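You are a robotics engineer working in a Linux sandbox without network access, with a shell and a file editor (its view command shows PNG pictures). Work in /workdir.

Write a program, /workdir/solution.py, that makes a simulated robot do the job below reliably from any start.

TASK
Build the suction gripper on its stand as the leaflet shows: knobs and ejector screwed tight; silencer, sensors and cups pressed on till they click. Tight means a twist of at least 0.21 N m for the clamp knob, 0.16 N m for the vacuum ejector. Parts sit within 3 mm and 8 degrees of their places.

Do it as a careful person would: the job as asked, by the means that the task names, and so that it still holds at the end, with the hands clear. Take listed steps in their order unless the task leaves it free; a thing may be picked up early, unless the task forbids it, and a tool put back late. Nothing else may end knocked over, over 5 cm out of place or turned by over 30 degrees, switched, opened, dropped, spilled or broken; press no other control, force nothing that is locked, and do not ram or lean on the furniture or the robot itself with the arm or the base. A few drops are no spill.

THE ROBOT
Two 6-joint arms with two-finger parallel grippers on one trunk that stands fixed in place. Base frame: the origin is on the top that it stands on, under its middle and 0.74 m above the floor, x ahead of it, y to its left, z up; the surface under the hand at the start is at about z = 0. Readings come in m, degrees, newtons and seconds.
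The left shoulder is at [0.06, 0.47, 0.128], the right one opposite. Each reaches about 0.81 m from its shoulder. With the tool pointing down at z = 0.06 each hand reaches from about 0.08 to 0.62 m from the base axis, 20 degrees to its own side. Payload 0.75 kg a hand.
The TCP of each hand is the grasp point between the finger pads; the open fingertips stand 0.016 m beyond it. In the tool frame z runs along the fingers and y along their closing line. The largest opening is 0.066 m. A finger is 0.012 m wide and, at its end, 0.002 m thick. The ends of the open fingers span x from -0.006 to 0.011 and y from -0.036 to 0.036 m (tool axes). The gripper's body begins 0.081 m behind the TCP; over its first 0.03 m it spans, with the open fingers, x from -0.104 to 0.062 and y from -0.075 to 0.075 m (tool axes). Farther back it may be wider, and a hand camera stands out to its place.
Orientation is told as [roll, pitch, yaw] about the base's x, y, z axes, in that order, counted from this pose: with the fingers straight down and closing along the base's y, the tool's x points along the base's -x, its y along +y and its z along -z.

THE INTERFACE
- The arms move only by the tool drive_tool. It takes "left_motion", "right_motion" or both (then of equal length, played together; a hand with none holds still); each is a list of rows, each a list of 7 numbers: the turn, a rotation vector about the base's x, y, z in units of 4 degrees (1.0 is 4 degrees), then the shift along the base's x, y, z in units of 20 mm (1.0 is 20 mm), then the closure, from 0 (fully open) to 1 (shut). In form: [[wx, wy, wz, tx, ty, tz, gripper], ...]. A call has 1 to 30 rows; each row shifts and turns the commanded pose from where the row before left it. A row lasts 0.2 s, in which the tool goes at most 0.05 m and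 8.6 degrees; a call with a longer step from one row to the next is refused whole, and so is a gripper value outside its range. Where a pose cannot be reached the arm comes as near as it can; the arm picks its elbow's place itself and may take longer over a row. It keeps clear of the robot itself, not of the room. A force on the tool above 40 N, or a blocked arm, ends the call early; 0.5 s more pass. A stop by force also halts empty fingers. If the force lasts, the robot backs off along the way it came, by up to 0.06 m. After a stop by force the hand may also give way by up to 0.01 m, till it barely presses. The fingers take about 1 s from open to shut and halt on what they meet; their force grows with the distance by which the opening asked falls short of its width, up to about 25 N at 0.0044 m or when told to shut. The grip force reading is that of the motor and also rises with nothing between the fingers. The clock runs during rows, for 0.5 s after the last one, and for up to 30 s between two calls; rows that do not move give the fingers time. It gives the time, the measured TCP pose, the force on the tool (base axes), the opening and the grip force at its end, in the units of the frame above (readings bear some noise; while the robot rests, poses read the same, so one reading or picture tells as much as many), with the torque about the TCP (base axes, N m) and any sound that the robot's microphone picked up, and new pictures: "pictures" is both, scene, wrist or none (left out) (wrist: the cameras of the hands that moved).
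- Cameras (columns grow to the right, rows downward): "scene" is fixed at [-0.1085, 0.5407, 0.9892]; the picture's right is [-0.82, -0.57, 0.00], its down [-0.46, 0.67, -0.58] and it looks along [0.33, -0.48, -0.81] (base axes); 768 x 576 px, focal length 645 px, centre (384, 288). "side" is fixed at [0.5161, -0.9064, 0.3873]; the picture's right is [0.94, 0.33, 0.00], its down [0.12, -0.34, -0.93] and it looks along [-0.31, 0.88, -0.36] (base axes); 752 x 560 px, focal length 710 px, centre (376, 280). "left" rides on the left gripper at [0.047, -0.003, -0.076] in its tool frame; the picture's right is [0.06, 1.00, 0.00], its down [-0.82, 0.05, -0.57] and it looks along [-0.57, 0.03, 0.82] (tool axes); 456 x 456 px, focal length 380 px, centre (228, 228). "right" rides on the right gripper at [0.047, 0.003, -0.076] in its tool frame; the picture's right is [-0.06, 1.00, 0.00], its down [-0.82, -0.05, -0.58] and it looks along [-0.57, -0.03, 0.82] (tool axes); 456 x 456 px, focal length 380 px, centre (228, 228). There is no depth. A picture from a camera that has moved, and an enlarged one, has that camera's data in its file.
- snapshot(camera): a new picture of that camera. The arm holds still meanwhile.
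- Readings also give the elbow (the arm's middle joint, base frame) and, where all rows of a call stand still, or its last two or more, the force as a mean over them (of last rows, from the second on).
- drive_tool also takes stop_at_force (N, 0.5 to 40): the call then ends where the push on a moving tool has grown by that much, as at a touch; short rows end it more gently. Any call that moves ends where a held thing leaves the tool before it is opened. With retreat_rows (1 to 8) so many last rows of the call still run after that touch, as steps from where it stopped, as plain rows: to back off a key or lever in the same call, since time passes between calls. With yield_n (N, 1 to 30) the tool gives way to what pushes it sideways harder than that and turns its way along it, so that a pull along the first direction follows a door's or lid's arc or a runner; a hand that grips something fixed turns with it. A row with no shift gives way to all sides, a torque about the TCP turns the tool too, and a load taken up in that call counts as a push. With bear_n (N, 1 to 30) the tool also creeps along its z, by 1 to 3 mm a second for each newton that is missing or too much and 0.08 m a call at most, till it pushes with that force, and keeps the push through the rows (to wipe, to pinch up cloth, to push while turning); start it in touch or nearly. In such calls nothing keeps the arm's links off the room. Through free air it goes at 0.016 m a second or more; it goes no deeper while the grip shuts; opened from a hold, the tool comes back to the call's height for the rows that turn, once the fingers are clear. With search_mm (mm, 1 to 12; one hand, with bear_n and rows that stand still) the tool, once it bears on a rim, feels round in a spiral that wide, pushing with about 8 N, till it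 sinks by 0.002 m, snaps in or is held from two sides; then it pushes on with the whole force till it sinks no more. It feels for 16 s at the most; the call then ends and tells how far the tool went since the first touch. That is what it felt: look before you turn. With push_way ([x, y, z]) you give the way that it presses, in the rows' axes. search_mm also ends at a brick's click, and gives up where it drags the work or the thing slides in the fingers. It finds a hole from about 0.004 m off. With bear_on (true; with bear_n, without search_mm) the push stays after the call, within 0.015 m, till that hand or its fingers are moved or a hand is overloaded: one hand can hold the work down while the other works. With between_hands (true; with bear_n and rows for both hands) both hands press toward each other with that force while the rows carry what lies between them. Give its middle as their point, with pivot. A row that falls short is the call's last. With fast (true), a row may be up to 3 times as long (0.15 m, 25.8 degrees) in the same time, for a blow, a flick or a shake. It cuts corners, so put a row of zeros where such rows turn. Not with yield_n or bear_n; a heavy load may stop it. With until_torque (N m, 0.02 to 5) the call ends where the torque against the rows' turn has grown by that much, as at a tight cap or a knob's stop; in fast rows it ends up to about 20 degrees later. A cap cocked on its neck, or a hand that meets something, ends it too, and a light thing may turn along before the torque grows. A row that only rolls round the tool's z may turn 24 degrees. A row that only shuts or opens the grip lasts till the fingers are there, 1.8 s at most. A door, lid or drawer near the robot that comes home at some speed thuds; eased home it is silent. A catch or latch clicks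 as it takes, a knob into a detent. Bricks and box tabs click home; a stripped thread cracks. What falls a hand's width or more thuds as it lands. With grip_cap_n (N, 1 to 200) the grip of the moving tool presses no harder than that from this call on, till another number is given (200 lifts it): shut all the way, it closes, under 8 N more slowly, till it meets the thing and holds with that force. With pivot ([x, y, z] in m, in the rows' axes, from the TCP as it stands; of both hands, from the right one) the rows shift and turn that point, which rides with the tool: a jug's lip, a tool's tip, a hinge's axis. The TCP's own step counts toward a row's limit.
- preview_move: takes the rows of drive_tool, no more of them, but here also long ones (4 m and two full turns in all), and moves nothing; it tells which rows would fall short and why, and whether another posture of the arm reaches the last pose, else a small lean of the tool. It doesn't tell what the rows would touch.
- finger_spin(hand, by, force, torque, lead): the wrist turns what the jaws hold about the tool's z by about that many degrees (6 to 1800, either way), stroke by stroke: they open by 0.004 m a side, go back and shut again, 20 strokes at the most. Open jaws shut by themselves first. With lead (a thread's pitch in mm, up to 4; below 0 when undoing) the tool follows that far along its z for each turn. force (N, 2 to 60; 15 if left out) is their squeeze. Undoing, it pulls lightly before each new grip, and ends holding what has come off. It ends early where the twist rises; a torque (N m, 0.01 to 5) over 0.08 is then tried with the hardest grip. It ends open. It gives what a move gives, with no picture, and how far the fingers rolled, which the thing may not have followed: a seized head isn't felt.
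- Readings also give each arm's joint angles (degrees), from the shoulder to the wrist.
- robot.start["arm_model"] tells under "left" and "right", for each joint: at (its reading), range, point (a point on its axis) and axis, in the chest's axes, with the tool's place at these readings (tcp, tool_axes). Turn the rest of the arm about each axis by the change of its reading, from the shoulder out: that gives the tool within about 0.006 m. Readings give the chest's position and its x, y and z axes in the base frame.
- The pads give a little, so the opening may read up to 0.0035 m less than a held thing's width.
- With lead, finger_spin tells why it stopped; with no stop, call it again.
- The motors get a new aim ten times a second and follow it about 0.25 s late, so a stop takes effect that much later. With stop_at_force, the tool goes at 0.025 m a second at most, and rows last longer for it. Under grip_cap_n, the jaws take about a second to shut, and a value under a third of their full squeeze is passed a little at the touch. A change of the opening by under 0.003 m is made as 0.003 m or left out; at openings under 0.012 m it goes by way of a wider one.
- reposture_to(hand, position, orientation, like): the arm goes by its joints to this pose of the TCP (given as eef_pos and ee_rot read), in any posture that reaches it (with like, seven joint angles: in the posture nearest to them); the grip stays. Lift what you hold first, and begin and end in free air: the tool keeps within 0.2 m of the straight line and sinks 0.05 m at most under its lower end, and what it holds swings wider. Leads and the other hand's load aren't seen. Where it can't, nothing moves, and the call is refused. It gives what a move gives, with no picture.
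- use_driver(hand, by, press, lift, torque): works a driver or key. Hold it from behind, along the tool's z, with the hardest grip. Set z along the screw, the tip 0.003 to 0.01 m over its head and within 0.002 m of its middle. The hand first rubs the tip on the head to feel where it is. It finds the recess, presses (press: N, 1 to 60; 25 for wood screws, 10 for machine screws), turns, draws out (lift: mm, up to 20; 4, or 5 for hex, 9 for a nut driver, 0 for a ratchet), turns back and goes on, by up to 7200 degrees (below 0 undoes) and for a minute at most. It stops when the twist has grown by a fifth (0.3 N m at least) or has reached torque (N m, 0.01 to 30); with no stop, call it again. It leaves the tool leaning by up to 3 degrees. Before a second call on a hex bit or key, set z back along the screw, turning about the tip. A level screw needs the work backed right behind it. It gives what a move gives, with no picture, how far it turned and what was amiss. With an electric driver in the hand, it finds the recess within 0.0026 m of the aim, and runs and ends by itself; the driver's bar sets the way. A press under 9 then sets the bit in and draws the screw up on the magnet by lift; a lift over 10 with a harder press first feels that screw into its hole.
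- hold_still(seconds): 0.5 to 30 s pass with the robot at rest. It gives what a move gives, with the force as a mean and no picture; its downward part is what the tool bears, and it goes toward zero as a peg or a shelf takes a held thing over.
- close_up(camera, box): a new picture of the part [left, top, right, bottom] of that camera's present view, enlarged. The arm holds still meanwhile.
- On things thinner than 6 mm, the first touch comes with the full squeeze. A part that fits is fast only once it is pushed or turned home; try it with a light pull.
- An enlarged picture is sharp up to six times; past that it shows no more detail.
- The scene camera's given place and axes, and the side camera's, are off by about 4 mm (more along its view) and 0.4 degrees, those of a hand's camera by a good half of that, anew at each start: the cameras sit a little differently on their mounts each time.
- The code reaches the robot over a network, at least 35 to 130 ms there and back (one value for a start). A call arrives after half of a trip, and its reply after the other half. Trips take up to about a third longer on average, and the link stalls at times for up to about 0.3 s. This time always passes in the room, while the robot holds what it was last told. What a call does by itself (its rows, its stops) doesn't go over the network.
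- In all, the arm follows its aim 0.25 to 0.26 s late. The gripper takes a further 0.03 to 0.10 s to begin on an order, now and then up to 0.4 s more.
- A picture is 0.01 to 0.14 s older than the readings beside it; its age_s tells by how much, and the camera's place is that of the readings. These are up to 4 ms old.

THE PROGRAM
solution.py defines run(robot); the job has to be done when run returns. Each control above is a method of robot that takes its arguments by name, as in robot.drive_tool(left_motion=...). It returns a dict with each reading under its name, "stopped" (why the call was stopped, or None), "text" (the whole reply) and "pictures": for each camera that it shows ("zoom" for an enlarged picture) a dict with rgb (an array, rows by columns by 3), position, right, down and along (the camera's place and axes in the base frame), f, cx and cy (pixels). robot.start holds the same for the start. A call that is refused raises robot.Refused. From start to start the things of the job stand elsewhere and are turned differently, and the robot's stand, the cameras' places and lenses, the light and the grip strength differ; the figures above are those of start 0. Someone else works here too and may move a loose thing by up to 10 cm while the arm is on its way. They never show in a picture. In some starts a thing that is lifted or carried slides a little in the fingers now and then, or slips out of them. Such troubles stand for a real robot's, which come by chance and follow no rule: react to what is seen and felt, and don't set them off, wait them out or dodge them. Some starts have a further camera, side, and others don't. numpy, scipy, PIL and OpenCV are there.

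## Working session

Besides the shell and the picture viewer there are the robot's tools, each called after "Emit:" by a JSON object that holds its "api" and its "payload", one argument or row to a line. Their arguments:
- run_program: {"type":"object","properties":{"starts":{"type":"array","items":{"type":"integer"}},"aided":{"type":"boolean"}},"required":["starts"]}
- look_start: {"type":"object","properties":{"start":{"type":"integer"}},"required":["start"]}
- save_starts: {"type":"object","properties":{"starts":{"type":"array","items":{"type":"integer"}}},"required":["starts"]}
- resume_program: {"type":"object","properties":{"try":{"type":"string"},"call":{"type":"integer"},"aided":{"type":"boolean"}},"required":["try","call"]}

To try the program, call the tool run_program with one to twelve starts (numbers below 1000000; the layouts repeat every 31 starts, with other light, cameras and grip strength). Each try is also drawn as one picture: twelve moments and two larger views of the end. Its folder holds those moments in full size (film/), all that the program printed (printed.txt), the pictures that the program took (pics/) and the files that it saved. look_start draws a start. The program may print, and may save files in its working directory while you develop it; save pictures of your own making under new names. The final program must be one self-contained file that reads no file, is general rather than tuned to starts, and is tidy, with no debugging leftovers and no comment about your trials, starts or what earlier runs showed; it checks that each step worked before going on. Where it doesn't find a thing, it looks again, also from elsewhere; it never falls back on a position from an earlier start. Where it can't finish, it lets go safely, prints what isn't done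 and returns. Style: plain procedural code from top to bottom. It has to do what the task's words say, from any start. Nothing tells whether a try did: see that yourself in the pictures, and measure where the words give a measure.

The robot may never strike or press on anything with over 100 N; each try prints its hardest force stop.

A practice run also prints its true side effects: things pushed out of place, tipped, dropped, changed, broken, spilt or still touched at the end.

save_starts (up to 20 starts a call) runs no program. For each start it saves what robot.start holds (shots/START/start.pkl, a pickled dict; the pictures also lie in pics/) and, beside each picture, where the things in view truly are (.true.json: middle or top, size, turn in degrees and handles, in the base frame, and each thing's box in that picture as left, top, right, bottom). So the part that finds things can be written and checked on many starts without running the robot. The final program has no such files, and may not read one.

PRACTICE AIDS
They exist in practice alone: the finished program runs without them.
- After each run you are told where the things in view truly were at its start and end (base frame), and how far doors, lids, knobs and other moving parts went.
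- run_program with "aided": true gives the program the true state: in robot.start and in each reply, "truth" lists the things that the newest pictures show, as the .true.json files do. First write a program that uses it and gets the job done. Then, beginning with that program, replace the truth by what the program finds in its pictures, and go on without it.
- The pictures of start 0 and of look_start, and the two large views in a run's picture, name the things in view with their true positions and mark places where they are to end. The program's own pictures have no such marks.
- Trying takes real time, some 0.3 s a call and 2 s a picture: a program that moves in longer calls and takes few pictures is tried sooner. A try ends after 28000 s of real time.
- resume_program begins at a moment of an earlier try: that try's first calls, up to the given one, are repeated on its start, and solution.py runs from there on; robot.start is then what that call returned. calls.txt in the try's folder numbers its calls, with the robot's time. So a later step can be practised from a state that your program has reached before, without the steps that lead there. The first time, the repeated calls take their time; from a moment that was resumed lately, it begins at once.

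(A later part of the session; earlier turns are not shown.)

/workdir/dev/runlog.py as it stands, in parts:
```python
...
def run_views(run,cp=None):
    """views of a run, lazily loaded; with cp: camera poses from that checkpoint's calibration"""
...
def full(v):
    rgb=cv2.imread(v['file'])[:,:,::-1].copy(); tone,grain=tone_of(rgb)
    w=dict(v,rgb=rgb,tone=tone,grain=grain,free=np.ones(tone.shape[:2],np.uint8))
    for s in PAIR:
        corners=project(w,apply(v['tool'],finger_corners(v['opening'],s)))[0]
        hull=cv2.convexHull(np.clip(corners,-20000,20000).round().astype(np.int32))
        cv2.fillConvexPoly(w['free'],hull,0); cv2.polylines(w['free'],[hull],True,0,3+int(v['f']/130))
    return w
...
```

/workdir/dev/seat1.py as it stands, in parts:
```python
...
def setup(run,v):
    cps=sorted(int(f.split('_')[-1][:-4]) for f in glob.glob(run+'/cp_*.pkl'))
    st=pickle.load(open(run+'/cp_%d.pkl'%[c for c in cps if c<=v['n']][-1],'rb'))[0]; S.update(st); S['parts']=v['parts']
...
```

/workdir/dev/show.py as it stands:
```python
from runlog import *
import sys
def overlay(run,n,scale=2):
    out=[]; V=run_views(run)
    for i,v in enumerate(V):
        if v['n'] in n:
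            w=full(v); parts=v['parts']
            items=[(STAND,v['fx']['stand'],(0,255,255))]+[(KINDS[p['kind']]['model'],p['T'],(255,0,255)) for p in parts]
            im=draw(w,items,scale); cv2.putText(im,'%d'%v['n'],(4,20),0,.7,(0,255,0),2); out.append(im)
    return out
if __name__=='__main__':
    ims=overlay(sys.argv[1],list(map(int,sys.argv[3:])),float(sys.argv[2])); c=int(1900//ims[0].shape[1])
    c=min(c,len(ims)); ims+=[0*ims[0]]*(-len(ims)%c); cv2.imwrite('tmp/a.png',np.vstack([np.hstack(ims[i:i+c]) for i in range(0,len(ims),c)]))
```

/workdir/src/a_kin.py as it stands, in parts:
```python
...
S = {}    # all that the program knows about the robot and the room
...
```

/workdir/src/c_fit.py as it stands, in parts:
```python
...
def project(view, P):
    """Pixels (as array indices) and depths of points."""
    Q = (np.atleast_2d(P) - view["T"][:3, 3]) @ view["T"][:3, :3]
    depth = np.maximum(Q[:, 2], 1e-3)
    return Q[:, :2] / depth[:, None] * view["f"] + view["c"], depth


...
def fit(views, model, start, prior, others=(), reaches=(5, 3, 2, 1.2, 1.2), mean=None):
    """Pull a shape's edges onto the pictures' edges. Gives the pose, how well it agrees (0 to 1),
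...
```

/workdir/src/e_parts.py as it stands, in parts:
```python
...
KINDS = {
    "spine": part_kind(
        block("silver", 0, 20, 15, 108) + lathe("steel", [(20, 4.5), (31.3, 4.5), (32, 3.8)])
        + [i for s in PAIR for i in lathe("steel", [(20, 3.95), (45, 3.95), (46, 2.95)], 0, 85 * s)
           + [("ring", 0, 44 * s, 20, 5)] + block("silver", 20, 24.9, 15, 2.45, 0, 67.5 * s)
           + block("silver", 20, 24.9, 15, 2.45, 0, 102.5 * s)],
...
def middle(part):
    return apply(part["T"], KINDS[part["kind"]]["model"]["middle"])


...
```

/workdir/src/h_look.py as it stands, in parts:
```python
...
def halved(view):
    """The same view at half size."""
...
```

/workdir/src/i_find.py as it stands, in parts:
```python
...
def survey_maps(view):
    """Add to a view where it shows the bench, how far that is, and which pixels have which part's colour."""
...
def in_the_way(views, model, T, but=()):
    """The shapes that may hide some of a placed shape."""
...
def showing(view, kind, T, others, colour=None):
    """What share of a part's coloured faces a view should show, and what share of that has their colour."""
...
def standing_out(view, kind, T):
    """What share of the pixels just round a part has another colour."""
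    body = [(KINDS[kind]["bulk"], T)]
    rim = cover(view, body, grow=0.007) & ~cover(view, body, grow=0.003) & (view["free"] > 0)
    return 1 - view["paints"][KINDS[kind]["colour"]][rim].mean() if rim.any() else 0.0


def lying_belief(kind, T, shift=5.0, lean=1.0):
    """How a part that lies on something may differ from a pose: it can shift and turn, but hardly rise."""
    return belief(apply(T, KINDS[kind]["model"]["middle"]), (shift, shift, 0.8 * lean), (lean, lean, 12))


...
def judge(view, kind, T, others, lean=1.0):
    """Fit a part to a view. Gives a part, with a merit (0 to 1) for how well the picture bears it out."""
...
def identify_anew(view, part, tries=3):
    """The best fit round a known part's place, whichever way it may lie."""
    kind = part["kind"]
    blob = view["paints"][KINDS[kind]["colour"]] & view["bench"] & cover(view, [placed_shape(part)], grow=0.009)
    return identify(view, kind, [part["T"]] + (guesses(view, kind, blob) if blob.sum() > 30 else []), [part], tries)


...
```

Emit:
{"api": "run_program", "payload": {
  "starts": [0,1,2,4,6,8,10,12]
}}

```text
start 0: the program ran to its end; ended at 104 s after 48 calls; force stops 0; side effects: st sensor1 is still touched; picture: runs/018_start0/film.png
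truly, at the start (base frame, m): tool spine middle [0.195, 0.279, 0.023], turned 37.0 degrees; cross arm middle [0.438, 0.339, 0.025], turned -171.0 degrees; stem spring middle [0.388, 0.004, 0.013], turned 2.0 degrees; stem spring middle [0.369, -0.13, 0.008], turned 49.0 degrees; cross arm middle [0.234, 0.439, 0.025], turned 118.0 degrees; stem spring middle [0.266, -0.211, 0.027], turned -41.0 degrees; stem spring middle [0.418, -0.19, 0.013], turned 138.0 degrees; clamp knob middle [0.374, 0.234, 0.01], turned -102.0 degrees; pan sensor middle [0.065, -0.161, 0.008], turned 8.0 degrees; suction cup middle [0.436, -0.275, 0.012], turned 170.0 degrees; suction cup middle [0.385, -0.44, 0.012], turned 175.0 degrees; clamp knob middle [0.105, 0.101, 0.01], turned -151.0 degrees; pan sensor middle [0.143, -0.024, 0.008], turned -164.0 degrees; suction cup middle [0.126, -0.357, 0.012], turned -39.0 degrees; suction cup middle [0.285, -0.145, 0.013], turned 123.0 degrees; vacuum ejector middle [0.232, -0.436, 0.014], turned -125.0 degrees
truly, at the end (base frame, m): tool spine middle [0.195, 0.279, 0.023], turned 37.0 degrees; cross arm middle [0.438, 0.339, 0.025], turned -171.0 degrees; stem spring middle [0.388, 0.004, 0.013], turned 2.0 degrees; stem spring middle [0.369, -0.13, 0.008], turned 49.0 degrees; cross arm middle [0.234, 0.439, 0.025], turned 118.0 degrees; stem spring middle [0.266, -0.211, 0.027], turned -41.0 degrees; stem spring middle [0.418, -0.19, 0.013], turned 138.0 degrees; clamp knob middle [0.374, 0.234, 0.01], turned -102.0 degrees; pan sensor middle [0.065, -0.161, 0.008], turned 8.0 degrees; suction cup middle [0.436, -0.275, 0.012], turned 170.0 degrees; suction cup middle [0.385, -0.44, 0.012], turned 175.0 degrees; clamp knob middle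 [0.105, 0.101, 0.01], turned -151.0 degrees; pan sensor middle [0.323, -0.511, 0.256], turned 179.0 degrees; suction cup middle [0.126, -0.357, 0.012], turned -39.0 degrees; suction cup middle [0.285, -0.145, 0.013], turned 123.0 degrees; vacuum ejector middle [0.232, -0.436, 0.014], turned -125.0 degrees
END [(0, 'failed')] snaps 0

start 1: the program ran to its end; ended at 211 s after 98 calls; force stops 0; side effects: st sensor0 is still touched; picture: runs/018_start1/film.png
truly, at the start (base frame, m): tool spine middle [0.089, 0.173, 0.023], turned -112.0 degrees; cross arm middle [0.395, 0.141, 0.025], turned 56.0 degrees; stem spring middle [0.267, -0.187, 0.013], turned -131.0 degrees; stem spring middle [0.377, -0.208, 0.013], turned -179.0 degrees; cross arm middle [0.232, 0.324, 0.025], turned -2.0 degrees; stem spring middle [0.316, -0.309, 0.027], turned 126.0 degrees; stem spring middle [0.319, -0.489, 0.013], turned 55.0 degrees; clamp knob middle [0.25, 0.128, 0.01], turned -150.0 degrees; pan sensor middle [0.312, -0.203, 0.008], turned -22.0 degrees; suction cup middle [0.27, -0.082, 0.024], turned -98.0 degrees; suction cup middle [0.36, -0.08, 0.024], turned -27.0 degrees; clamp knob middle [0.296, 0.254, 0.01], turned 83.0 degrees; pan sensor middle [0.535, -0.447, 0.008], turned -26.0 degrees; suction cup middle [0.446, -0.395, 0.012], turned -2.0 degrees; suction cup middle [0.509, -0.31, 0.012], turned 165.0 degrees; vacuum ejector middle [0.178, -0.32, 0.014], turned -137.0 degrees
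truly, at the end (base frame, m): tool spine middle [0.089, 0.173, 0.023], turned -112.0 degrees; cross arm middle [0.395, 0.141, 0.025], turned 56.0 degrees; stem spring middle [0.267, -0.187, 0.013], turned -131.0 degrees; stem spring middle [0.377, -0.208, 0.013], turned -179.0 degrees; cross arm middle [0.232, 0.324, 0.025], turned -2.0 degrees; stem spring middle [0.316, -0.309, 0.027], turned 126.0 degrees; stem spring middle [0.319, -0.489, 0.013], turned 55.0 degrees; clamp knob middle [0.25, 0.128, 0.01], turned -150.0 degrees; pan sensor middle [0.315, -0.512, 0.253], turned -154.0 degrees; suction cup middle [0.27, -0.082, 0.024], turned -98.0 degrees; suction cup middle [0.189, -0.06, 0.012], turned -56.0 degrees; clamp knob middle [0.296, 0.254, 0.01], turned 83.0 degrees; pan sensor middle [0.535, -0.447, 0.008], turned -26.0 degrees; suction cup middle [0.446, -0.395, 0.012], turned -2.0 degrees; suction cup middle [0.509, -0.31, 0.012], turned 165.0 degrees; vacuum ejector middle [0.178, -0.32, 0.014], turned -137.0 degrees
END [(0, 'failed')] snaps 0

start 2: the program ran to its end; ended at 236 s after 95 calls; force stops 0; side effects: st sensor1 is still touched; picture: runs/018_start2/film.png
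truly, at the start (base frame, m): tool spine middle [0.403, 0.414, 0.023], turned -171.0 degrees; cross arm middle [0.068, 0.257, 0.025], turned -167.0 degrees; stem spring middle [0.389, -0.282, 0.013], turned -76.0 degrees; stem spring middle [0.191, -0.465, 0.013], turned -31.0 degrees; cross arm middle [0.234, 0.198, 0.025], turned -97.0 degrees; stem spring middle [0.295, -0.143, 0.008], turned -166.0 degrees; stem spring middle [0.175, -0.129, 0.013], turned -71.0 degrees; clamp knob middle [0.359, 0.174, 0.01], turned -146.0 degrees; pan sensor middle [0.353, -0.123, 0.008], turned -59.0 degrees; suction cup middle [0.257, 0.059, 0.024], turned 114.0 degrees; suction cup middle [0.457, -0.316, 0.012], turned -25.0 degrees; clamp knob middle [0.332, 0.318, 0.01], turned -168.0 degrees; pan sensor middle [0.382, -0.04, 0.008], turned 33.0 degrees; suction cup middle [0.301, -0.464, 0.012], turned -28.0 degrees; suction cup middle [0.296, -0.235, 0.026], turned -6.0 degrees; vacuum ejector middle [0.148, -0.008, 0.014], turned 160.0 degrees
truly, at the end (base frame, m): tool spine middle [0.403, 0.414, 0.023], turned -171.0 degrees; cross arm middle [0.068, 0.257, 0.025], turned -167.0 degrees; stem spring middle [0.389, -0.282, 0.013], turned -76.0 degrees; stem spring middle [0.191, -0.465, 0.013], turned -31.0 degrees; cross arm middle [0.234, 0.198, 0.025], turned -97.0 degrees; stem spring middle [0.295, -0.143, 0.008], turned -166.0 degrees; stem spring middle [0.175, -0.129, 0.013], turned -71.0 degrees; clamp knob middle [0.359, 0.174, 0.01], turned -146.0 degrees; pan sensor middle [0.353, -0.123, 0.008], turned -59.0 degrees; suction cup middle [0.114, -0.16, 0.012], turned 98.0 degrees; suction cup middle [0.457, -0.316, 0.012], turned -25.0 degrees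; clamp knob middle [0.332, 0.318, 0.01], turned -168.0 degrees; pan sensor middle [0.332, -0.508, 0.259], turned -87.0 degrees; suction cup middle [0.301, -0.464, 0.012], turned -28.0 degrees; suction cup middle [0.296, -0.235, 0.026], turned -6.0 degrees; vacuum ejector middle [0.148, -0.008, 0.014], turned 160.0 degrees
END [(0, 'failed')] snaps 0

start 4: the program ran to its end; ended at 660 s after 449 calls; force stops 0; side effects: none; picture: runs/018_start4/film.png
truly, at the start (base frame, m): tool spine middle [0.141, 0.166, 0.023], turned -96.0 degrees; cross arm middle [0.356, 0.445, 0.025], turned 104.0 degrees; stem spring middle [0.43, -0.295, 0.013], turned -7.0 degrees; stem spring middle [0.45, -0.22, 0.013], turned 83.0 degrees; cross arm middle [0.306, 0.289, 0.025], turned 95.0 degrees; stem spring middle [0.393, 0.08, 0.013], turned 17.0 degrees; stem spring middle [0.39, -0.233, 0.013], turned 142.0 degrees; clamp knob middle [0.459, 0.287, 0.01], turned 54.0 degrees; pan sensor middle [0.391, -0.052, 0.008], turned 60.0 degrees; suction cup middle [0.287, -0.232, 0.026], turned -82.0 degrees; suction cup middle [0.157, -0.342, 0.012], turned -71.0 degrees; clamp knob middle [0.344, 0.53, 0.01], turned 110.0 degrees; pan sensor middle [0.454, -0.107, 0.008], turned -113.0 degrees; suction cup middle [0.26, 0.064, 0.024], turned 88.0 degrees; suction cup middle [0.251, -0.008, 0.024], turned -154.0 degrees; vacuum ejector middle [0.432, 0.164, 0.014], turned -83.0 degrees
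truly, at the end (base frame, m): tool spine middle [0.27, 0.11, 0.059], turned -90.0 degrees; cross arm middle [0.269, 0.195, 0.081], turned 91.0 degrees; stem spring middle [0.43, -0.295, 0.013], turned -7.0 degrees; stem spring middle [0.329, 0.026, 0.085], turned 103.0 degrees; cross arm middle [0.271, 0.025, 0.081], turned 91.0 degrees; stem spring middle [0.328, 0.196, 0.085], turned -33.0 degrees; stem spring middle [0.39, -0.233, 0.013], turned 142.0 degrees; clamp knob middle [0.459, 0.287, 0.01], turned 54.0 degrees; pan sensor middle [0.27, 0.154, 0.072], turned -162.0 degrees; suction cup middle [0.329, 0.026, 0.111], turned -66.0 degrees; suction cup middle [0.157, -0.342, 0.012], turned -71.0 degrees; clamp knob middle [0.344, 0.53, 0.01], turned 110.0 degrees; pan sensor middle [0.27, 0.066, 0.072], turned 144.0 degrees; suction cup middle [0.327, 0.196, 0.111], turned 125.0 degrees; suction cup middle [0.126, -0.203, 0.012], turned -168.0 degrees; vacuum ejector middle [0.432, 0.164, 0.014], turned -83.0 degrees
END [(9, 'unsure')] snaps 4

start 6: the program ran to its end; ended at 1328 s after 717 calls; force stops 0; side effects: none; picture: runs/018_start6/film.png
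truly, at the start (base frame, m): tool spine middle [0.07, 0.211, 0.023], turned -49.0 degrees; cross arm middle [0.233, 0.307, 0.025], turned -128.0 degrees; stem spring middle [0.397, -0.18, 0.013], turned 111.0 degrees; stem spring middle [0.308, -0.256, 0.027], turned 54.0 degrees; cross arm middle [0.377, 0.326, 0.025], turned 16.0 degrees; stem spring middle [0.299, -0.477, 0.013], turned -34.0 degrees; stem spring middle [0.409, -0.357, 0.013], turned 81.0 degrees; clamp knob middle [0.489, 0.417, 0.01], turned 114.0 degrees; pan sensor middle [0.463, -0.129, 0.008], turned 77.0 degrees; suction cup middle [0.261, 0.059, 0.024], turned 118.0 degrees; suction cup middle [0.11, -0.236, 0.012], turned -96.0 degrees; clamp knob middle [0.517, 0.329, 0.01], turned -154.0 degrees; pan sensor middle [0.363, -0.06, 0.008], turned -105.0 degrees; suction cup middle [0.431, -0.307, 0.012], turned 78.0 degrees; suction cup middle [0.369, -0.106, 0.012], turned 165.0 degrees; vacuum ejector middle [0.242, -0.031, 0.026], turned -104.0 degrees
truly, at the end (base frame, m): tool spine middle [0.27, 0.01, 0.059], turned -90.0 degrees; cross arm middle [0.271, 0.095, 0.081], turned -90.0 degrees; stem spring middle [0.397, -0.18, 0.013], turned 111.0 degrees; stem spring middle [0.308, -0.256, 0.027], turned 54.0 degrees; cross arm middle [0.271, -0.075, 0.081], turned -89.0 degrees; stem spring middle [0.328, 0.095, 0.085], turned 172.0 degrees; stem spring middle [0.328, -0.073, 0.085], turned 131.0 degrees; clamp knob middle [0.489, 0.417, 0.01], turned 114.0 degrees; pan sensor middle [0.27, 0.054, 0.072], turned -39.0 degrees; suction cup middle [0.329, 0.095, 0.111], turned 106.0 degrees; suction cup middle [0.329, -0.073, 0.111], turned -107.0 degrees; clamp knob middle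 [0.517, 0.329, 0.01], turned -154.0 degrees; pan sensor middle [0.267, -0.034, 0.064], turned 90.0 degrees; suction cup middle [0.431, -0.307, 0.012], turned 78.0 degrees; suction cup middle [0.452, -0.221, 0.012], turned 84.0 degrees; vacuum ejector middle [0.414, 0.119, 0.014], turned 0.0 degrees
END [(9, 'unsure'), (8, 'failed'), (11, 'unsure')] snaps 3

start 8: the program ran to its end; ended at 665 s after 458 calls; force stops 1, the hardest at 40 N; side effects: none; picture: runs/018_start8/film.png
truly, at the start (base frame, m): tool spine middle [0.167, 0.331, 0.023], turned 157.0 degrees; cross arm middle [0.432, 0.169, 0.025], turned -152.0 degrees; stem spring middle [0.487, -0.009, 0.013], turned -177.0 degrees; stem spring middle [0.337, -0.285, 0.027], turned -178.0 degrees; cross arm middle [0.353, 0.427, 0.025], turned 133.0 degrees; stem spring middle [0.444, -0.376, 0.013], turned -53.0 degrees; stem spring middle [0.183, -0.338, 0.013], turned 131.0 degrees; clamp knob middle [0.169, 0.198, 0.01], turned -39.0 degrees; pan sensor middle [0.324, -0.498, 0.008], turned -30.0 degrees; suction cup middle [0.206, 0.037, 0.012], turned 19.0 degrees; suction cup middle [0.449, -0.056, 0.012], turned 113.0 degrees; clamp knob middle [0.339, 0.288, 0.01], turned -162.0 degrees; pan sensor middle [0.465, -0.179, 0.008], turned 179.0 degrees; suction cup middle [0.276, -0.527, 0.012], turned -65.0 degrees; suction cup middle [0.212, -0.21, 0.012], turned -24.0 degrees; vacuum ejector middle [0.182, -0.094, 0.014], turned -113.0 degrees
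truly, at the end (base frame, m): tool spine middle [0.32, -0.04, 0.059], turned 90.0 degrees; cross arm middle [0.321, 0.045, 0.081], turned -90.0 degrees; stem spring middle [0.378, 0.044, 0.085], turned -157.0 degrees; stem spring middle [0.337, -0.285, 0.027], turned -178.0 degrees; cross arm middle [0.319, -0.126, 0.081], turned 90.0 degrees; stem spring middle [0.444, -0.376, 0.013], turned -53.0 degrees; stem spring middle [0.376, -0.126, 0.085], turned 132.0 degrees; clamp knob middle [0.215, 0.171, 0.012], turned -14.0 degrees; pan sensor middle [0.32, 0.004, 0.072], turned -165.0 degrees; suction cup middle [0.379, 0.045, 0.111], turned -42.0 degrees; suction cup middle [0.449, -0.056, 0.012], turned 113.0 degrees; clamp knob middle [0.339, 0.288, 0.01], turned -162.0 degrees; pan sensor middle [0.32, -0.084, 0.072], turned -162.0 degrees; suction cup middle [0.377, -0.126, 0.111], turned -8.0 degrees; suction cup middle [0.212, -0.21, 0.012], turned -24.0 degrees; vacuum ejector middle [0.182, -0.094, 0.014], turned -113.0 degrees
END [(11, 'unsure')] snaps 4

start 10: the program ran to its end; ended at 210 s after 97 calls; force stops 0; side effects: st silencer is still touched; picture: runs/018_start10/film.png
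truly, at the start (base frame, m): tool spine middle [0.136, 0.125, 0.023], turned 56.0 degrees; cross arm middle [0.397, 0.335, 0.025], turned 2.0 degrees; stem spring middle [0.317, -0.214, 0.027], turned 150.0 degrees; stem spring middle [0.17, -0.148, 0.013], turned 90.0 degrees; cross arm middle [0.334, 0.219, 0.025], turned -92.0 degrees; stem spring middle [0.381, -0.225, 0.027], turned 78.0 degrees; stem spring middle [0.273, -0.426, 0.013], turned 107.0 degrees; clamp knob middle [0.332, 0.398, 0.01], turned -98.0 degrees; pan sensor middle [0.544, -0.334, 0.008], turned 154.0 degrees; suction cup middle [0.457, 0.008, 0.012], turned 28.0 degrees; suction cup middle [0.341, -0.361, 0.026], turned 85.0 degrees; clamp knob middle [0.372, 0.492, 0.01], turned 8.0 degrees; pan sensor middle [0.451, -0.105, 0.008], turned -133.0 degrees; suction cup middle [0.282, -0.034, 0.024], turned 146.0 degrees; suction cup middle [0.484, -0.242, 0.012], turned 56.0 degrees; vacuum ejector middle [0.404, -0.446, 0.014], turned -174.0 degrees
truly, at the end (base frame, m): tool spine middle [0.136, 0.125, 0.023], turned 56.0 degrees; cross arm middle [0.397, 0.335, 0.025], turned 2.0 degrees; stem spring middle [0.317, -0.214, 0.027], turned 150.0 degrees; stem spring middle [0.17, -0.148, 0.013], turned 90.0 degrees; cross arm middle [0.334, 0.219, 0.025], turned -92.0 degrees; stem spring middle [0.381, -0.225, 0.027], turned 78.0 degrees; stem spring middle [0.273, -0.426, 0.013], turned 107.0 degrees; clamp knob middle [0.332, 0.398, 0.01], turned -98.0 degrees; pan sensor middle [0.544, -0.334, 0.008], turned 154.0 degrees; suction cup middle [0.457, 0.008, 0.012], turned 28.0 degrees; suction cup middle [0.341, -0.361, 0.026], turned 85.0 degrees; clamp knob middle [0.372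, 0.492, 0.01], turned 8.0 degrees; pan sensor middle [0.47, -0.179, 0.008], turned -89.0 degrees; suction cup middle [0.169, 0.02, 0.012], turned 161.0 degrees; suction cup middle [0.484, -0.242, 0.012], turned 56.0 degrees; vacuum ejector middle [0.404, -0.446, 0.014], turned -174.0 degrees
END [(0, 'failed')] snaps 0

start 12: the program ran to its end; ended at 1612 s after 818 calls; force stops 0; side effects: none; picture: runs/018_start12/film.png
truly, at the start (base frame, m): tool spine middle [0.123, 0.277, 0.023], turned -42.0 degrees; cross arm middle [0.418, 0.16, 0.025], turned -109.0 degrees; stem spring middle [0.177, -0.457, 0.013], turned 130.0 degrees; stem spring middle [0.206, -0.193, 0.013], turned 135.0 degrees; cross arm middle [0.43, 0.388, 0.025], turned -168.0 degrees; stem spring middle [0.445, -0.329, 0.013], turned 130.0 degrees; stem spring middle [0.166, -0.392, 0.013], turned 146.0 degrees; clamp knob middle [0.195, 0.104, 0.01], turned 102.0 degrees; pan sensor middle [0.312, -0.19, 0.008], turned -131.0 degrees; suction cup middle [0.284, -0.294, 0.026], turned 94.0 degrees; suction cup middle [0.359, -0.071, 0.024], turned 89.0 degrees; clamp knob middle [0.456, 0.266, 0.01], turned 86.0 degrees; pan sensor middle [0.485, -0.318, 0.008], turned 119.0 degrees; suction cup middle [0.165, -0.339, 0.012], turned 98.0 degrees; suction cup middle [0.206, -0.277, 0.012], turned -49.0 degrees; vacuum ejector middle [0.351, -0.257, 0.028], turned -15.0 degrees
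truly, at the end (base frame, m): tool spine middle [0.32, -0.04, 0.059], turned 90.0 degrees; cross arm middle [0.32, 0.045, 0.081], turned -90.0 degrees; stem spring middle [0.177, -0.457, 0.013], turned 130.0 degrees; stem spring middle [0.378, -0.124, 0.085], turned 111.0 degrees; cross arm middle [0.32, -0.125, 0.081], turned -89.0 degrees; stem spring middle [0.377, 0.045, 0.085], turned -62.0 degrees; stem spring middle [0.166, -0.392, 0.013], turned 146.0 degrees; clamp knob middle [0.195, 0.104, 0.01], turned 102.0 degrees; pan sensor middle [0.191, -0.063, 0.008], turned 120.0 degrees; suction cup middle [0.378, -0.124, 0.111], turned 96.0 degrees; suction cup middle [0.378, 0.045, 0.111], turned 58.0 degrees; clamp knob middle [0.456, 0.266, 0.01], turned 86.0 degrees; pan sensor middle [0.32, 0.004, 0.072], turned 149.0 degrees; suction cup middle [0.165, -0.339, 0.012], turned 98.0 degrees; suction cup middle [0.206, -0.277, 0.012], turned -49.0 degrees; vacuum ejector middle [0.351, -0.257, 0.028], turned -15.0 degrees
END [(9, 'unsure'), (8, 'failed'), (11, 'unsure')] snaps 3
```

```bash
cd /workdir && for k in 0 1 2 10; do echo "--- $k"; grep -E "TROUBLE|plan|MB" runs/018_start$k/notes.txt | cut -c1-140 | uniq -f2 -c | head -8; done; for k in 4 6 8 12; do echo "--- $k"; grep -E "TROUBLE|GONE|UNSURE|FAILED|STOPPED|=== STEP (15|0)" runs/018_start$k/notes.txt | cut -c1-140 | head -24; done
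```

```text
--- 0
      1   22   62.4 === STEP 0 spine cpu 6.181 MB 115
      1   25   70.5 plan sensor right -70 0.005 9.91 [0.117, -0.083, 0.008]
      1   36   85.8 TROUBLE the sensor cannot be set down
     11   37   87.0 TROUBLE there is no place to set the sensor down
--- 1
      1   36  104.1 === STEP 0 spine cpu 8.218 MB 117
      1   43  118.9 plan cup right 0 0.009 4.81 [0.19, -0.06, 0.0]
      1   61  143.0 plan silencer right 90 0.005 9.42 [0.196, 0.01, 0.009]
      1   78  174.5 plan sensor right -60 0.005 8.84 [0.19, -0.166, 0.008]
      1   86  188.4 TROUBLE the sensor cannot be set down
     11   87  189.7 TROUBLE there is no place to set the sensor down
--- 2
      1   50  163.9 === STEP 0 spine cpu 10.954 MB 117
      1   53  173.4 plan cup right 0 0.009 4.71 [0.11, -0.16, 0.0]
      1   71  201.4 plan sensor right 90 0.005 9.33 [0.39, -0.033, 0.008]
      1   83  216.7 TROUBLE the sensor cannot be set down
     11   84  217.9 TROUBLE there is no place to set the sensor down
--- 10
      1   34  106.2 === STEP 0 spine cpu 12.393 MB 116
      1   36  110.1 plan cup right 0 0.009 4.68 [0.17, 0.02, 0.0]
      1   55  141.3 plan sensor right 90 0.005 9.54 [0.497, -0.18, 0.008]
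      1   73  165.8 plan silencer right 90 0.005 10.05 [0.2, -0.034, 0.009]
      1   85  182.5 TROUBLE the silencer cannot be set down
     11   86  183.8 TROUBLE there is no place to set the silencer down
--- 4
  31   97.3 === STEP 0 spine cpu 8.33 MB 116
 120  248.9 STOPPED drive_tool stopped in row 2 (left hand): it sank and bears again, or is held from two sides; the commanded pose is now t
 237  397.2 UNSURE 9
 394  594.8 === STEP 15 cup cpu 44.596 MB 123
--- 6
  35  107.8 === STEP 0 spine cpu 10.498 MB 116
 114  256.2 STOPPED drive_tool stopped in row 2 (left hand): it sank and bears again, or is held from two sides; the commanded pose is now t
 152  312.4 STOPPED drive_tool stopped in row 2 (left hand): it sank and bears again, or is held from two sides; the commanded pose is now t
 169  349.1 STOPPED drive_tool stopped in row 6 (left hand): the held thing left the tool; the commanded pose is now the measured one
 169  349.1 TROUBLE the sensor slipped out of the hand
 196  410.6 TROUBLE the sensor could not be picked up
 309  554.9 UNSURE 9
 326  576.6 STOPPED drive_tool stopped in row 2 (left hand): it sank and bears again, or is held from two sides; the commanded pose is now t
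 410  724.3 TROUBLE the sensor could not be picked up
 445  832.5 TROUBLE the sensor could not be picked up
 481  955.0 TROUBLE the sensor could not be picked up
 517 1063.0 TROUBLE the sensor could not be picked up
 542 1116.7 TROUBLE the sensor could not be picked up
 591 1185.6 STOPPED drive_tool stopped in row 2 (right hand): it sank and bears again, or is held from two sides; the commanded pose is now 
 615 1213.6 GONE
 618 1219.9 TROUBLE no hand can take the sensor
 618 1219.9 FAILED t call last):
    if not build(step): note('UNSURE',step); bad.append((step,'unsure'))
 679 1283.8 UNSURE 11
 679 1283.8 === STEP 15 cup cpu 191.06 MB 124
--- 8
  34  104.0 === STEP 0 spine cpu 7.914 MB 116
  46  125.7 STOPPED drive_tool stopped in row 5 (left hand): the force on the tool passed its limit at 40 N (the readings are from after the
  46  125.7 TROUBLE the left arm was stopped: stopped in row 5 (left hand): the force on the tool passed its limit at 40 N (the readings are
 239  389.1 STOPPED drive_tool stopped in row 2 (left hand): it sank and bears again, or is held from two sides; the commanded pose is now t
 298  488.6 TROUBLE the sensor could not be picked up
 418  617.4 UNSURE 11
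 418  617.4 === STEP 15 cup cpu 48.669 MB 123
--- 12
  23   62.6 === STEP 0 spine cpu 6.14 MB 116
 176  291.4 STOPPED drive_tool stopped in row 2 (right hand): it sank and bears again, or is held from two sides; the commanded pose is now 
 262  377.0 TROUBLE the spring does not go on its seat
 334  461.7 UNSURE 9
 415  561.0 STOPPED drive_tool stopped in row 2 (right hand): it sank and bears again, or is held from two sides; the commanded pose is now 
 430  590.0 STOPPED drive_tool stopped in row 2 (right hand): it sank and bears again, or is held from two sides; the commanded pose is now 
 453  614.8 GONE
 512  818.8 TROUBLE the sensor could not be picked up
 550  956.2 TROUBLE the sensor could not be picked up
 607 1183.0 TROUBLE the sensor could not be picked up
 647 1323.2 TROUBLE the sensor could not be picked up
 672 1377.6 TROUBLE the sensor could not be picked up
 707 1494.5 TROUBLE the sensor could not be picked up
 707 1494.5 FAILED t call last):
    if not build(step): note('UNSURE',step); bad.append((step,'unsure'))
 771 1560.2 UNSURE 11
 771 1560.2 === STEP 15 cup cpu 138.568 MB 129
```

```bash
cd /workdir && awk '$1>=25 && $1<=37' runs/018_start0/notes.txt | grep -v checkpoint | cut -c1-170 | head -9; echo; awk '$1>=152 && $1<=237' runs/018_start4/notes.txt | grep -v -E "checkpoint|feel" | cut -c1-150
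```

```text
  25   70.5 examine silencer [402.67, -275.11, 9.58] 89.989 merit 0.948 agree 0.868 moved [1.49, -0.52, 1.07]
  25   70.5 plan sensor right -70 0.005 9.91 [0.117, -0.083, 0.008]
  27   76.6 examine sensor [139.07, -21.65, 7.93] 89.737 merit 0.929 agree 0.903 moved [0.88, -0.12, 0.47]
  28   78.4 closer 0.851 [-0.29, 0.0, -0.15] (np.float64(1.0), np.float64(1.0))
  34   83.5 grasp miss [0.57, 0.64, 1.31] [1.2, 3.4, -0.2]
  35   84.5 gripped 14.7 25.1 [0.52, 0.24, 1.37]
  36   85.8 feel sensor agree 0.784 shift [0.45, 0.02, -0.22] turn [0.11, -0.11, -0.29]
  36   85.8 TROUBLE the sensor cannot be set down
  37   87.0 TROUBLE there is no place to set the sensor down

 153  302.6 seat 0.766 68 [0.42, -0.26, 0.04] [0.0, -0.05, 0.05]
 156  305.4 seat 0.839 55 [-0.25, -0.02, 0.01] [0.04, -0.05, 0.12]
 157  306.4 at 3.5 [0.43, -0.09, 13.93] 0.101
 158  307.4 lower 8.0 [1.66, -0.6, 10.58] [-0.4, 0.9, 2.3]
 159  308.6 lower 4.0 [-0.5, 0.61, 5.35] [0.6, 0.6, 2.7]
 160  309.7 lower 0.0 [-0.23, 0.17, 1.3] [-0.7, 1.7, 3.3]
 162  309.7 seat 0.909 65 [0.34, -0.21, -0.01] [-0.01, -0.02, 0.11]
 162  309.7 seen 0.64 1.322 0.276
 165  313.6 measure sensor 0.865 1.0 [-0.59, 0.04, 1.16] [-0.12, -0.16, -0.0]
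 169  324.8 measure sensor 0.668 1.0 [-0.28, 0.36, 1.22] [-0.04, -0.08, 0.0]
 173  329.7 touch left 0 [-1.16, 0.52, 0.26] [1.1, -0.6, 7.2]
 174  331.5 press 12 [0.8, -0.44, 10.97] [-0.25, 0.35, -0.06] 0
 175  333.3 press 16 [0.59, 0.06, 15.19] [-0.27, 0.52, -0.27] 0
 176  335.1 SOUND drive_tool heard snap
 176  335.1 press 20 [2.34, -1.99, 18.93] [-0.16, 0.89, -1.42] 1
 177  336.9 press 0 [-1.55, 2.21, -1.3] [-0.91, 1.27, -0.6] 1
 180  339.4 measure sensor 0.689 1.0 [-0.26, 1.04, 0.05] [-0.05, -0.07, 0.0]
 180  339.4 === STEP 9 spring cpu 28.839 MB 123
 180  339.4 plan spring left 0 0.009 1.19 False
 182  343.8 examine spring [393.96, 86.43, 13.74] 0.24 merit 0.819 agree 0.543 moved [-0.04, -0.46, 0.69]
 183  345.8 closer 0.836 [-0.12, -0.47, 0.01] (np.float64(1.0), np.float64(1.0))
 187  349.9 grasp miss [-0.06, -0.13, 0.88] [-1.7, 1.8, 1.1]
 188  351.1 gripped 16.2 32.1 [-0.59, 0.16, 0.84]
 191  355.1 seat 0.709 374 [-0.04, 0.76, -0.32] [-0.25, -0.05, 0.17]
 194  358.2 seat 0.767 230 [0.14, -0.18, -0.21] [-0.18, 0.12, -0.22]
 195  359.2 at 3.5 [-0.57, 0.09, 39.26] 0.19
 196  360.0 at 2.0 [-0.19, -0.11, 37.31] 0.211
 197  361.0 lower 32.0 [0.13, 0.36, 32.9] [-0.5, 0.0, 2.5]
 198  362.2 lower 24.375 [-0.25, 0.21, 24.77] [0.5, -0.8, 1.5]
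 199  363.4 lower 16.75 [-0.14, 0.53, 17.35] [0.4, 0.1, 2.7]
 200  364.6 lower 9.125 [-0.24, 0.77, 8.53] [0.1, -0.4, 2.7]
 201  365.8 lower 1.5 [-0.2, -0.21, 2.81] [-1.4, 1.3, 8.2]
 203  365.8 seat 0.644 243 [0.06, -0.19, 0.48] [0.16, 0.06, -0.48]
 203  365.8 seen 0.142 1.464 0.651
 206  369.1 measure spring 0.761 0.846 [-0.31, 0.22, 3.87] [0.03, -0.03, 0.0]
 208  371.6 measure spring 0.781 0.885 [-0.3, 0.11, 3.26] [0.04, -0.1, -0.0]
 212  377.5 grasp miss [0.2, 0.27, 0.09] [-0.2, -0.4, 1.8]
 213  378.7 gripped 16.2 31.8 [0.61, 0.13, 0.88]
 215  378.7 seat 0.644 241 [0.02, -0.05, -0.09] [-0.16, 0.05, 0.11]
 216  379.8 lower 1.5 [-0.2, -0.44, 1.75] [0.6, 1.4, 5.4]
 218  379.8 seat 0.625 243 [-0.03, 0.06, -0.05] [-0.17, 0.07, 0.01]
 218  379.8 seen 0.475 1.785 0.247
 221  382.9 measure spring 0.755 0.871 [-0.55, -0.12, 3.64] [-0.07, -0.28, 0.0]
 223  385.3 measure spring 0.776 0.871 [-0.42, 0.04, 3.27] [-0.05, -0.27, 0.0]
 228  391.8 grasp miss [-0.42, 0.46, -0.12] [1.0, 0.0, 1.7]
 229  392.8 gripped 16.2 32.0 [-0.31, 0.36, 0.18]
 231  392.8 seat 0.615 245 [0.24, -0.24, -0.1] [-0.21, 0.06, 0.01]
 232  393.9 lower 1.5 [-0.07, 0.16, 1.44] [1.0, -0.8, 6.6]
 234  393.9 seat 0.615 246 [0.04, 0.05, -0.08] [-0.19, 0.05, 0.0]
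 234  393.9 seen 0.143 1.245 0.428
 237  397.2 measure spring 0.776 0.903 [-1.04, 0.07, 3.64] [-0.0, 0.07, -0.0]
 237  397.2 UNSURE 9
 237  397.2 === STEP 13 cup cpu 34.824 MB 123
 237  397.2 plan cup left -15 0.009 1.52 False
```

```bash
cd /workdir && awk '$1>=262 && $1<=310' runs/018_start8/notes.txt | grep -v -E "checkpoint|feel" | cut -c1-150 | head -40; echo;  awk '$1>=155 && $1<=225' runs/018_start6/notes.txt | grep -v -E "checkpoint" | cut -c1-150 | head -50
```

```text
 262  427.4 closer 0.903 [0.24, -0.18, -0.08] (np.float64(1.0), np.float64(0.7142857142857143))
 268  432.7 grasp miss [-0.42, -0.83, -0.21] [-3.5, -3.1, -1.4]
 269  433.9 gripped 14.6 32.6 [-1.44, -0.92, -1.01]
 274  442.3 down [0.26, -0.76, -0.5] [-2.4, -1.4, 6.9]
 276  445.3 plan sensor right 45 0.005 2.95 False
 278  449.2 examine sensor [444.55, -199.37, 7.29] 89.837 merit 0.683 agree 0.505 moved [-0.2, -39.63, -0.1]
 278  449.2 plan sensor right -90 0.005 10.09 [0.45, -0.153, 0.008]
 280  453.4 examine sensor [444.71, -159.99, 7.58] 90.11 merit 0.967 agree 0.955 moved [0.16, 39.38, 0.29]
 280  453.4 plan sensor right 45 0.005 2.94 False
 282  457.1 examine sensor [444.45, -199.28, 7.6] 89.842 merit 0.691 agree 0.503 moved [-0.26, -39.3, 0.02]
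 282  457.1 plan sensor right -90 0.005 10.09 [0.45, -0.153, 0.008]
 284  461.4 examine sensor [444.81, -159.9, 7.78] 90.044 merit 0.965 agree 0.949 moved [0.37, 39.38, 0.18]
 284  461.4 plan sensor right 45 0.005 2.93 False
 286  465.0 examine sensor [444.53, -199.02, 7.2] 89.862 merit 0.692 agree 0.513 moved [-0.28, -39.12, -0.57]
 286  465.0 plan sensor right -90 0.005 10.09 [0.45, -0.153, 0.008]
 288  469.3 examine sensor [444.91, -159.89, 7.73] 90.041 merit 0.965 agree 0.946 moved [0.37, 39.13, 0.52]
 288  469.3 plan sensor right 45 0.005 2.93 False
 290  472.9 examine sensor [444.64, -199.16, 7.23] 89.85 merit 0.721 agree 0.537 moved [-0.27, -39.27, -0.5]
 290  472.9 plan sensor right -90 0.005 10.09 [0.45, -0.153, 0.008]
 292  477.2 examine sensor [444.69, -159.97, 7.89] 90.06 merit 0.967 agree 0.95 moved [0.05, 39.18, 0.67]
 292  477.2 plan sensor right 45 0.005 2.93 False
 294  480.8 examine sensor [444.7, -199.45, 7.38] 89.863 merit 0.706 agree 0.517 moved [0.02, -39.48, -0.52]
 294  480.8 plan sensor right -90 0.005 10.09 [0.45, -0.153, 0.008]
 296  485.0 examine sensor [444.75, -160.1, 7.64] 90.041 merit 0.958 agree 0.948 moved [0.05, 39.35, 0.26]
 296  485.0 plan sensor right 45 0.005 2.93 False
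 298  488.6 examine sensor [444.94, -199.44, 7.21] 89.938 merit 0.71 agree 0.532 moved [0.18, -39.34, -0.43]
 298  488.6 TROUBLE the sensor could not be picked up
 298  488.6 plan sensor right -90 0.005 10.09 [0.45, -0.153, 0.008]
 300  492.8 examine sensor [444.73, -159.79, 7.78] 90.013 merit 0.959 agree 0.952 moved [-0.21, 39.66, 0.57]
 300  492.8 plan sensor right 60 0.005 3.11 False
 302  495.8 examine sensor [444.54, -159.81, 7.61] 90.012 merit 0.894 agree 0.847 moved [-0.19, -0.02, -0.17]
 303  497.6 closer 0.846 [0.06, 0.54, -0.06] (np.float64(1.0), np.float64(1.0))
 310  503.6 grasp miss [-0.62, -0.6, 0.71] [3.0, 1.7, -1.0]

 155  315.3 measure cross arm 0.902 1.0 [-0.05, -0.14, -0.02] [-0.2, 0.1, 0.16]
 155  315.3 === STEP 7 sensor cpu 30.995 MB 123
 155  315.3 plan sensor right 45 0.005 2.83 False
 158  327.7 examine sensor [452.61, -166.8, 8.18] 89.807 merit 0.69 agree 0.492 moved [-9.92, -37.86, 0.79]
 158  327.7 plan sensor left 52 0.005 3.99 False
 161  338.9 examine sensor [360.88, -60.25, 7.89] 90.128 merit 0.461 agree 0.885 moved [0.53, -0.19, 0.38]
 162  340.9 closer 0.869 [-0.11, -0.04, 0.05] (np.float64(1.0), np.float64(1.0))
 166  344.5 grasp miss [0.86, -0.16, -0.08] [-4.4, 5.6, 2.0]
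 167  345.5 gripped 14.8 31.2 [0.74, 0.04, 0.32]
 168  346.9 feel sensor agree 0.803 shift [0.55, -0.06, 0.22] turn [-0.31, -0.22, -0.41]
 169  349.1 STOPPED drive_tool stopped in row 6 (left hand): the held thing left the tool; the commanded pose is now the measured one
 169  349.1 TROUBLE the sensor slipped out of the hand
 171  353.8 plan sensor right -90 0.005 11.03 [0.417, -0.117, 0.008]
 174  364.1 examine sensor [461.27, -128.72, 8.14] 90.066 merit 0.952 agree 0.92 moved [8.66, 38.07, -0.05]
 174  364.1 plan sensor right 45 0.005 2.85 False
 176  368.1 examine sensor [452.75, -166.71, 8.23] 89.792 merit 0.742 agree 0.547 moved [-8.52, -37.99, 0.09]
 176  368.1 plan sensor right -90 0.005 11.04 [0.417, -0.117, 0.008]
 178  372.6 examine sensor [461.47, -128.49, 8.11] 90.097 merit 0.955 agree 0.928 moved [8.72, 38.22, -0.12]
 178  372.6 plan sensor right 45 0.005 2.85 False
 180  376.6 examine sensor [452.82, -166.66, 7.9] 89.776 merit 0.728 agree 0.544 moved [-8.64, -38.17, -0.21]
 180  376.6 plan sensor right -90 0.005 11.04 [0.417, -0.117, 0.008]
 182  381.2 examine sensor [461.44, -128.47, 8.36] 90.085 merit 0.946 agree 0.925 moved [8.62, 38.18, 0.45]
 182  381.2 plan sensor right 45 0.005 2.84 False
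 184  385.2 examine sensor [452.76, -166.44, 8.05] 89.681 merit 0.739 agree 0.547 moved [-8.68, -37.96, -0.3]
 184  385.2 plan sensor right -90 0.005 11.04 [0.417, -0.117, 0.008]
 186  389.8 examine sensor [461.3, -128.71, 8.0] 90.11 merit 0.943 agree 0.925 moved [8.54, 37.73, -0.05]
 186  389.8 plan sensor right 45 0.005 2.86 False
 188  393.8 examine sensor [452.87, -166.55, 8.06] 89.76 merit 0.71 agree 0.52 moved [-8.44, -37.84, 0.06]
 188  393.8 plan sensor right -90 0.005 11.04 [0.417, -0.117, 0.008]
 190  398.3 examine sensor [461.18, -128.72, 8.34] 90.088 merit 0.958 agree 0.93 moved [8.32, 37.83, 0.29]
 190  398.3 plan sensor right 45 0.005 2.85 False
 192  402.3 examine sensor [452.93, -166.6, 8.08] 89.74 merit 0.731 agree 0.54 moved [-8.25, -37.88, -0.26]
 192  402.3 plan sensor right -90 0.005 11.04 [0.417, -0.117, 0.008]
 194  406.7 examine sensor [461.22, -128.59, 8.36] 90.104 merit 0.962 agree 0.936 moved [8.29, 38.01, 0.28]
 194  406.7 plan sensor right 45 0.005 2.85 False
 196  410.6 examine sensor [452.68, -166.56, 8.17] 89.76 merit 0.724 agree 0.525 moved [-8.54, -37.97, -0.18]
 196  410.6 TROUBLE the sensor could not be picked up
 196  410.6 plan sensor right -90 0.005 11.03 [0.417, -0.117, 0.008]
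 198  415.0 examine sensor [461.38, -128.7, 8.14] 90.112 merit 0.958 agree 0.925 moved [8.69, 37.86, -0.03]
 198  415.0 plan sensor right 60 0.005 3.4 False
 200  418.2 examine sensor [452.57, -166.89, 7.87] 89.613 merit 0.869 agree 0.748 moved [-8.8, -38.19, -0.27]
 200  418.2 plan sensor right -90 0.005 11.03 [0.417, -0.117, 0.008]
 202  421.9 examine sensor [461.49, -128.64, 8.27] 90.07 merit 0.952 agree 0.909 moved [8.92, 38.25, 0.39]
 202  421.9 plan sensor right 60 0.005 3.4 False
 204  425.0 examine sensor [461.24, -128.74, 8.58] 90.079 merit 0.899 agree 0.846 moved [-0.25, -0.1, 0.31]
 205  426.7 closer 0.748 [0.44, 0.54, -0.29] (np.float64(1.0), np.float64(0.9354838709677419))
 209  430.6 grasp miss [-0.34, -0.04, 0.25] [-4.5, -3.4, 1.0]
 210  431.5 gripped 14.7 30.8 [-1.22, -1.29, -0.26]
 211  432.9 feel sensor agree 0.798 shift [0.14, -0.06, -0.37] turn [-0.09, 0.05, -0.17]
 213  438.8 feel sensor agree 0.767 shift [0.27, 0.03, -0.37] turn [-0.0, 0.29, 0.0]
```

```bash
cd /workdir && python3 dev/show.py runs/018_start8 1 277 278 279 280
```

```text
(no output)
```

View /workdir/tmp/a.png

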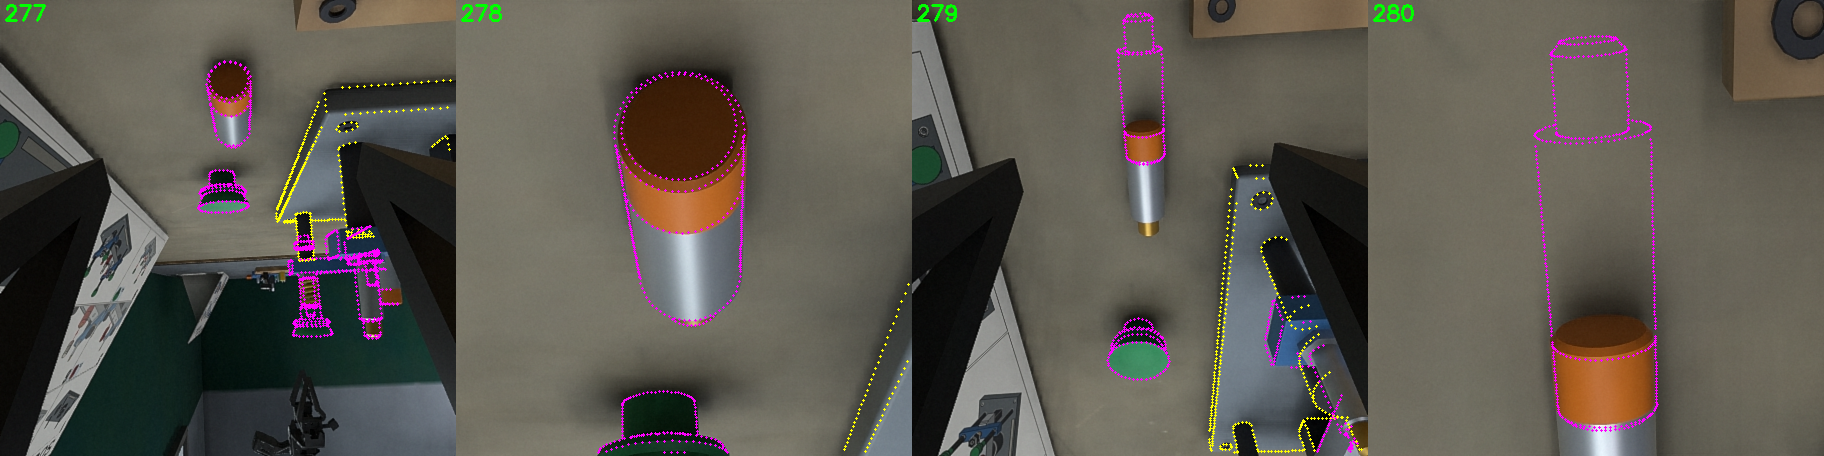

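```bash
cd /workdir/dev && cat > ex1.py <<'E'
from seat1 import *
def note(*a): print(*a)
run='../runs/'+sys.argv[1]; V=run_views(run)
for n in map(int,sys.argv[2:]):
    v0,v1=[[v for v in V if v['n']==k][0] for k in (n-1,n)]
    setup(run,v0); a,b=full(v0),full(v1); h=halved(b); survey_maps(a); survey_maps(h)
    for name,w,vv in (('plain',a,v0),('half',h,v1)):
        S['parts']=vv['parts']
        part=min([p for p in S['parts'] if not p['seated']],key=lambda p:np.linalg.norm(project(b,middle(p))[0]-228))
        kind=part['kind']; others=in_the_way([w],KINDS[kind]['model'],part['T'],[part])
        for p in (judge(w,kind,part['T'],others),identify_anew(w,part,6)):
            print(n,name,kind,(middle(p)*1000).round(),'merit %.2f evid %.1f'%(p['merit'],p['evidence']),np.round(showing(w,kind,p['T'],others),2),'brass',np.round(showing(w,kind,p['T'],others,'brass'),2),'out %.2f'%standing_out(w,kind,p['T']),np.round(fit([w],KINDS[kind]['model'],p['T'],lying_belief(kind,p['T']),others)[1:3],2))
E
python3 ex1.py 018_start8 278; python3 ex1.py 018_start6 158 161 200
```

```text
278 plain sensor [ 444. -159.    7.] merit 0.41 evid 21.0 [1. 1.] brass [1. 0.] out 1.00 [ 0.74 95.  ]
278 plain sensor [ 444. -159.    7.] merit 0.41 evid 21.0 [1. 1.] brass [1. 0.] out 1.00 [ 0.74 95.  ]
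278 half sensor [ 444. -159.    7.] merit 0.43 evid 35.7 [1. 1.] brass [1. 0.] out 1.00 [  0.81 140.  ]
278 half sensor [ 445. -199.    7.] merit 0.68 evid 36.1 [1. 1.] brass [0. 0.] out 1.00 [  0.55 143.  ]
158 plain sensor [ 462. -127.    8.] merit 0.42 evid 22.2 [1.   0.94] brass [1. 0.] out 1.00 [ 0.76 96.  ]
158 plain sensor [ 462. -127.    8.] merit 0.42 evid 22.2 [1.   0.94] brass [1. 0.] out 1.00 [ 0.76 96.  ]
158 half sensor [ 462. -127.    8.] merit 0.43 evid 36.1 [1.   0.94] brass [1. 0.] out 1.00 [  0.81 143.  ]
158 half sensor [ 453. -166.    8.] merit 0.69 evid 38.7 [1.   0.87] brass [0. 0.] out 1.00 [  0.56 150.  ]
161 plain sensor [361. -61.   7.] merit 0.46 evid 28.0 [1. 1.] brass [1. 0.] out 1.00 [ 0.88 97.  ]
161 plain sensor [361. -61.   7.] merit 0.46 evid 28.0 [1. 1.] brass [1. 0.] out 1.00 [ 0.88 97.  ]
161 half sensor [361. -61.   8.] merit 0.46 evid 43.2 [1. 1.] brass [1. 0.] out 1.00 [  0.89 147.  ]
161 half sensor [361. -61.   8.] merit 0.46 evid 43.2 [1. 1.] brass [1. 0.] out 1.00 [  0.89 147.  ]
200 plain sensor [ 462. -128.    8.] merit 0.44 evid 27.6 [1.   0.97] brass [1. 0.] out 1.00 [  0.83 104.  ]
200 plain sensor [ 462. -128.    8.] merit 0.44 evid 27.6 [1.   0.97] brass [1. 0.] out 1.00 [  0.83 104.  ]
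200 half sensor [ 461. -128.    8.] merit 0.44 evid 42.1 [1. 1.] brass [1. 0.] out 1.00 [  0.84 157.  ]
200 half sensor [ 453. -166.    7.] merit 0.87 evid 47.1 [1.   0.94] brass [0. 0.] out 1.00 [ 0.82 91.  ]
```

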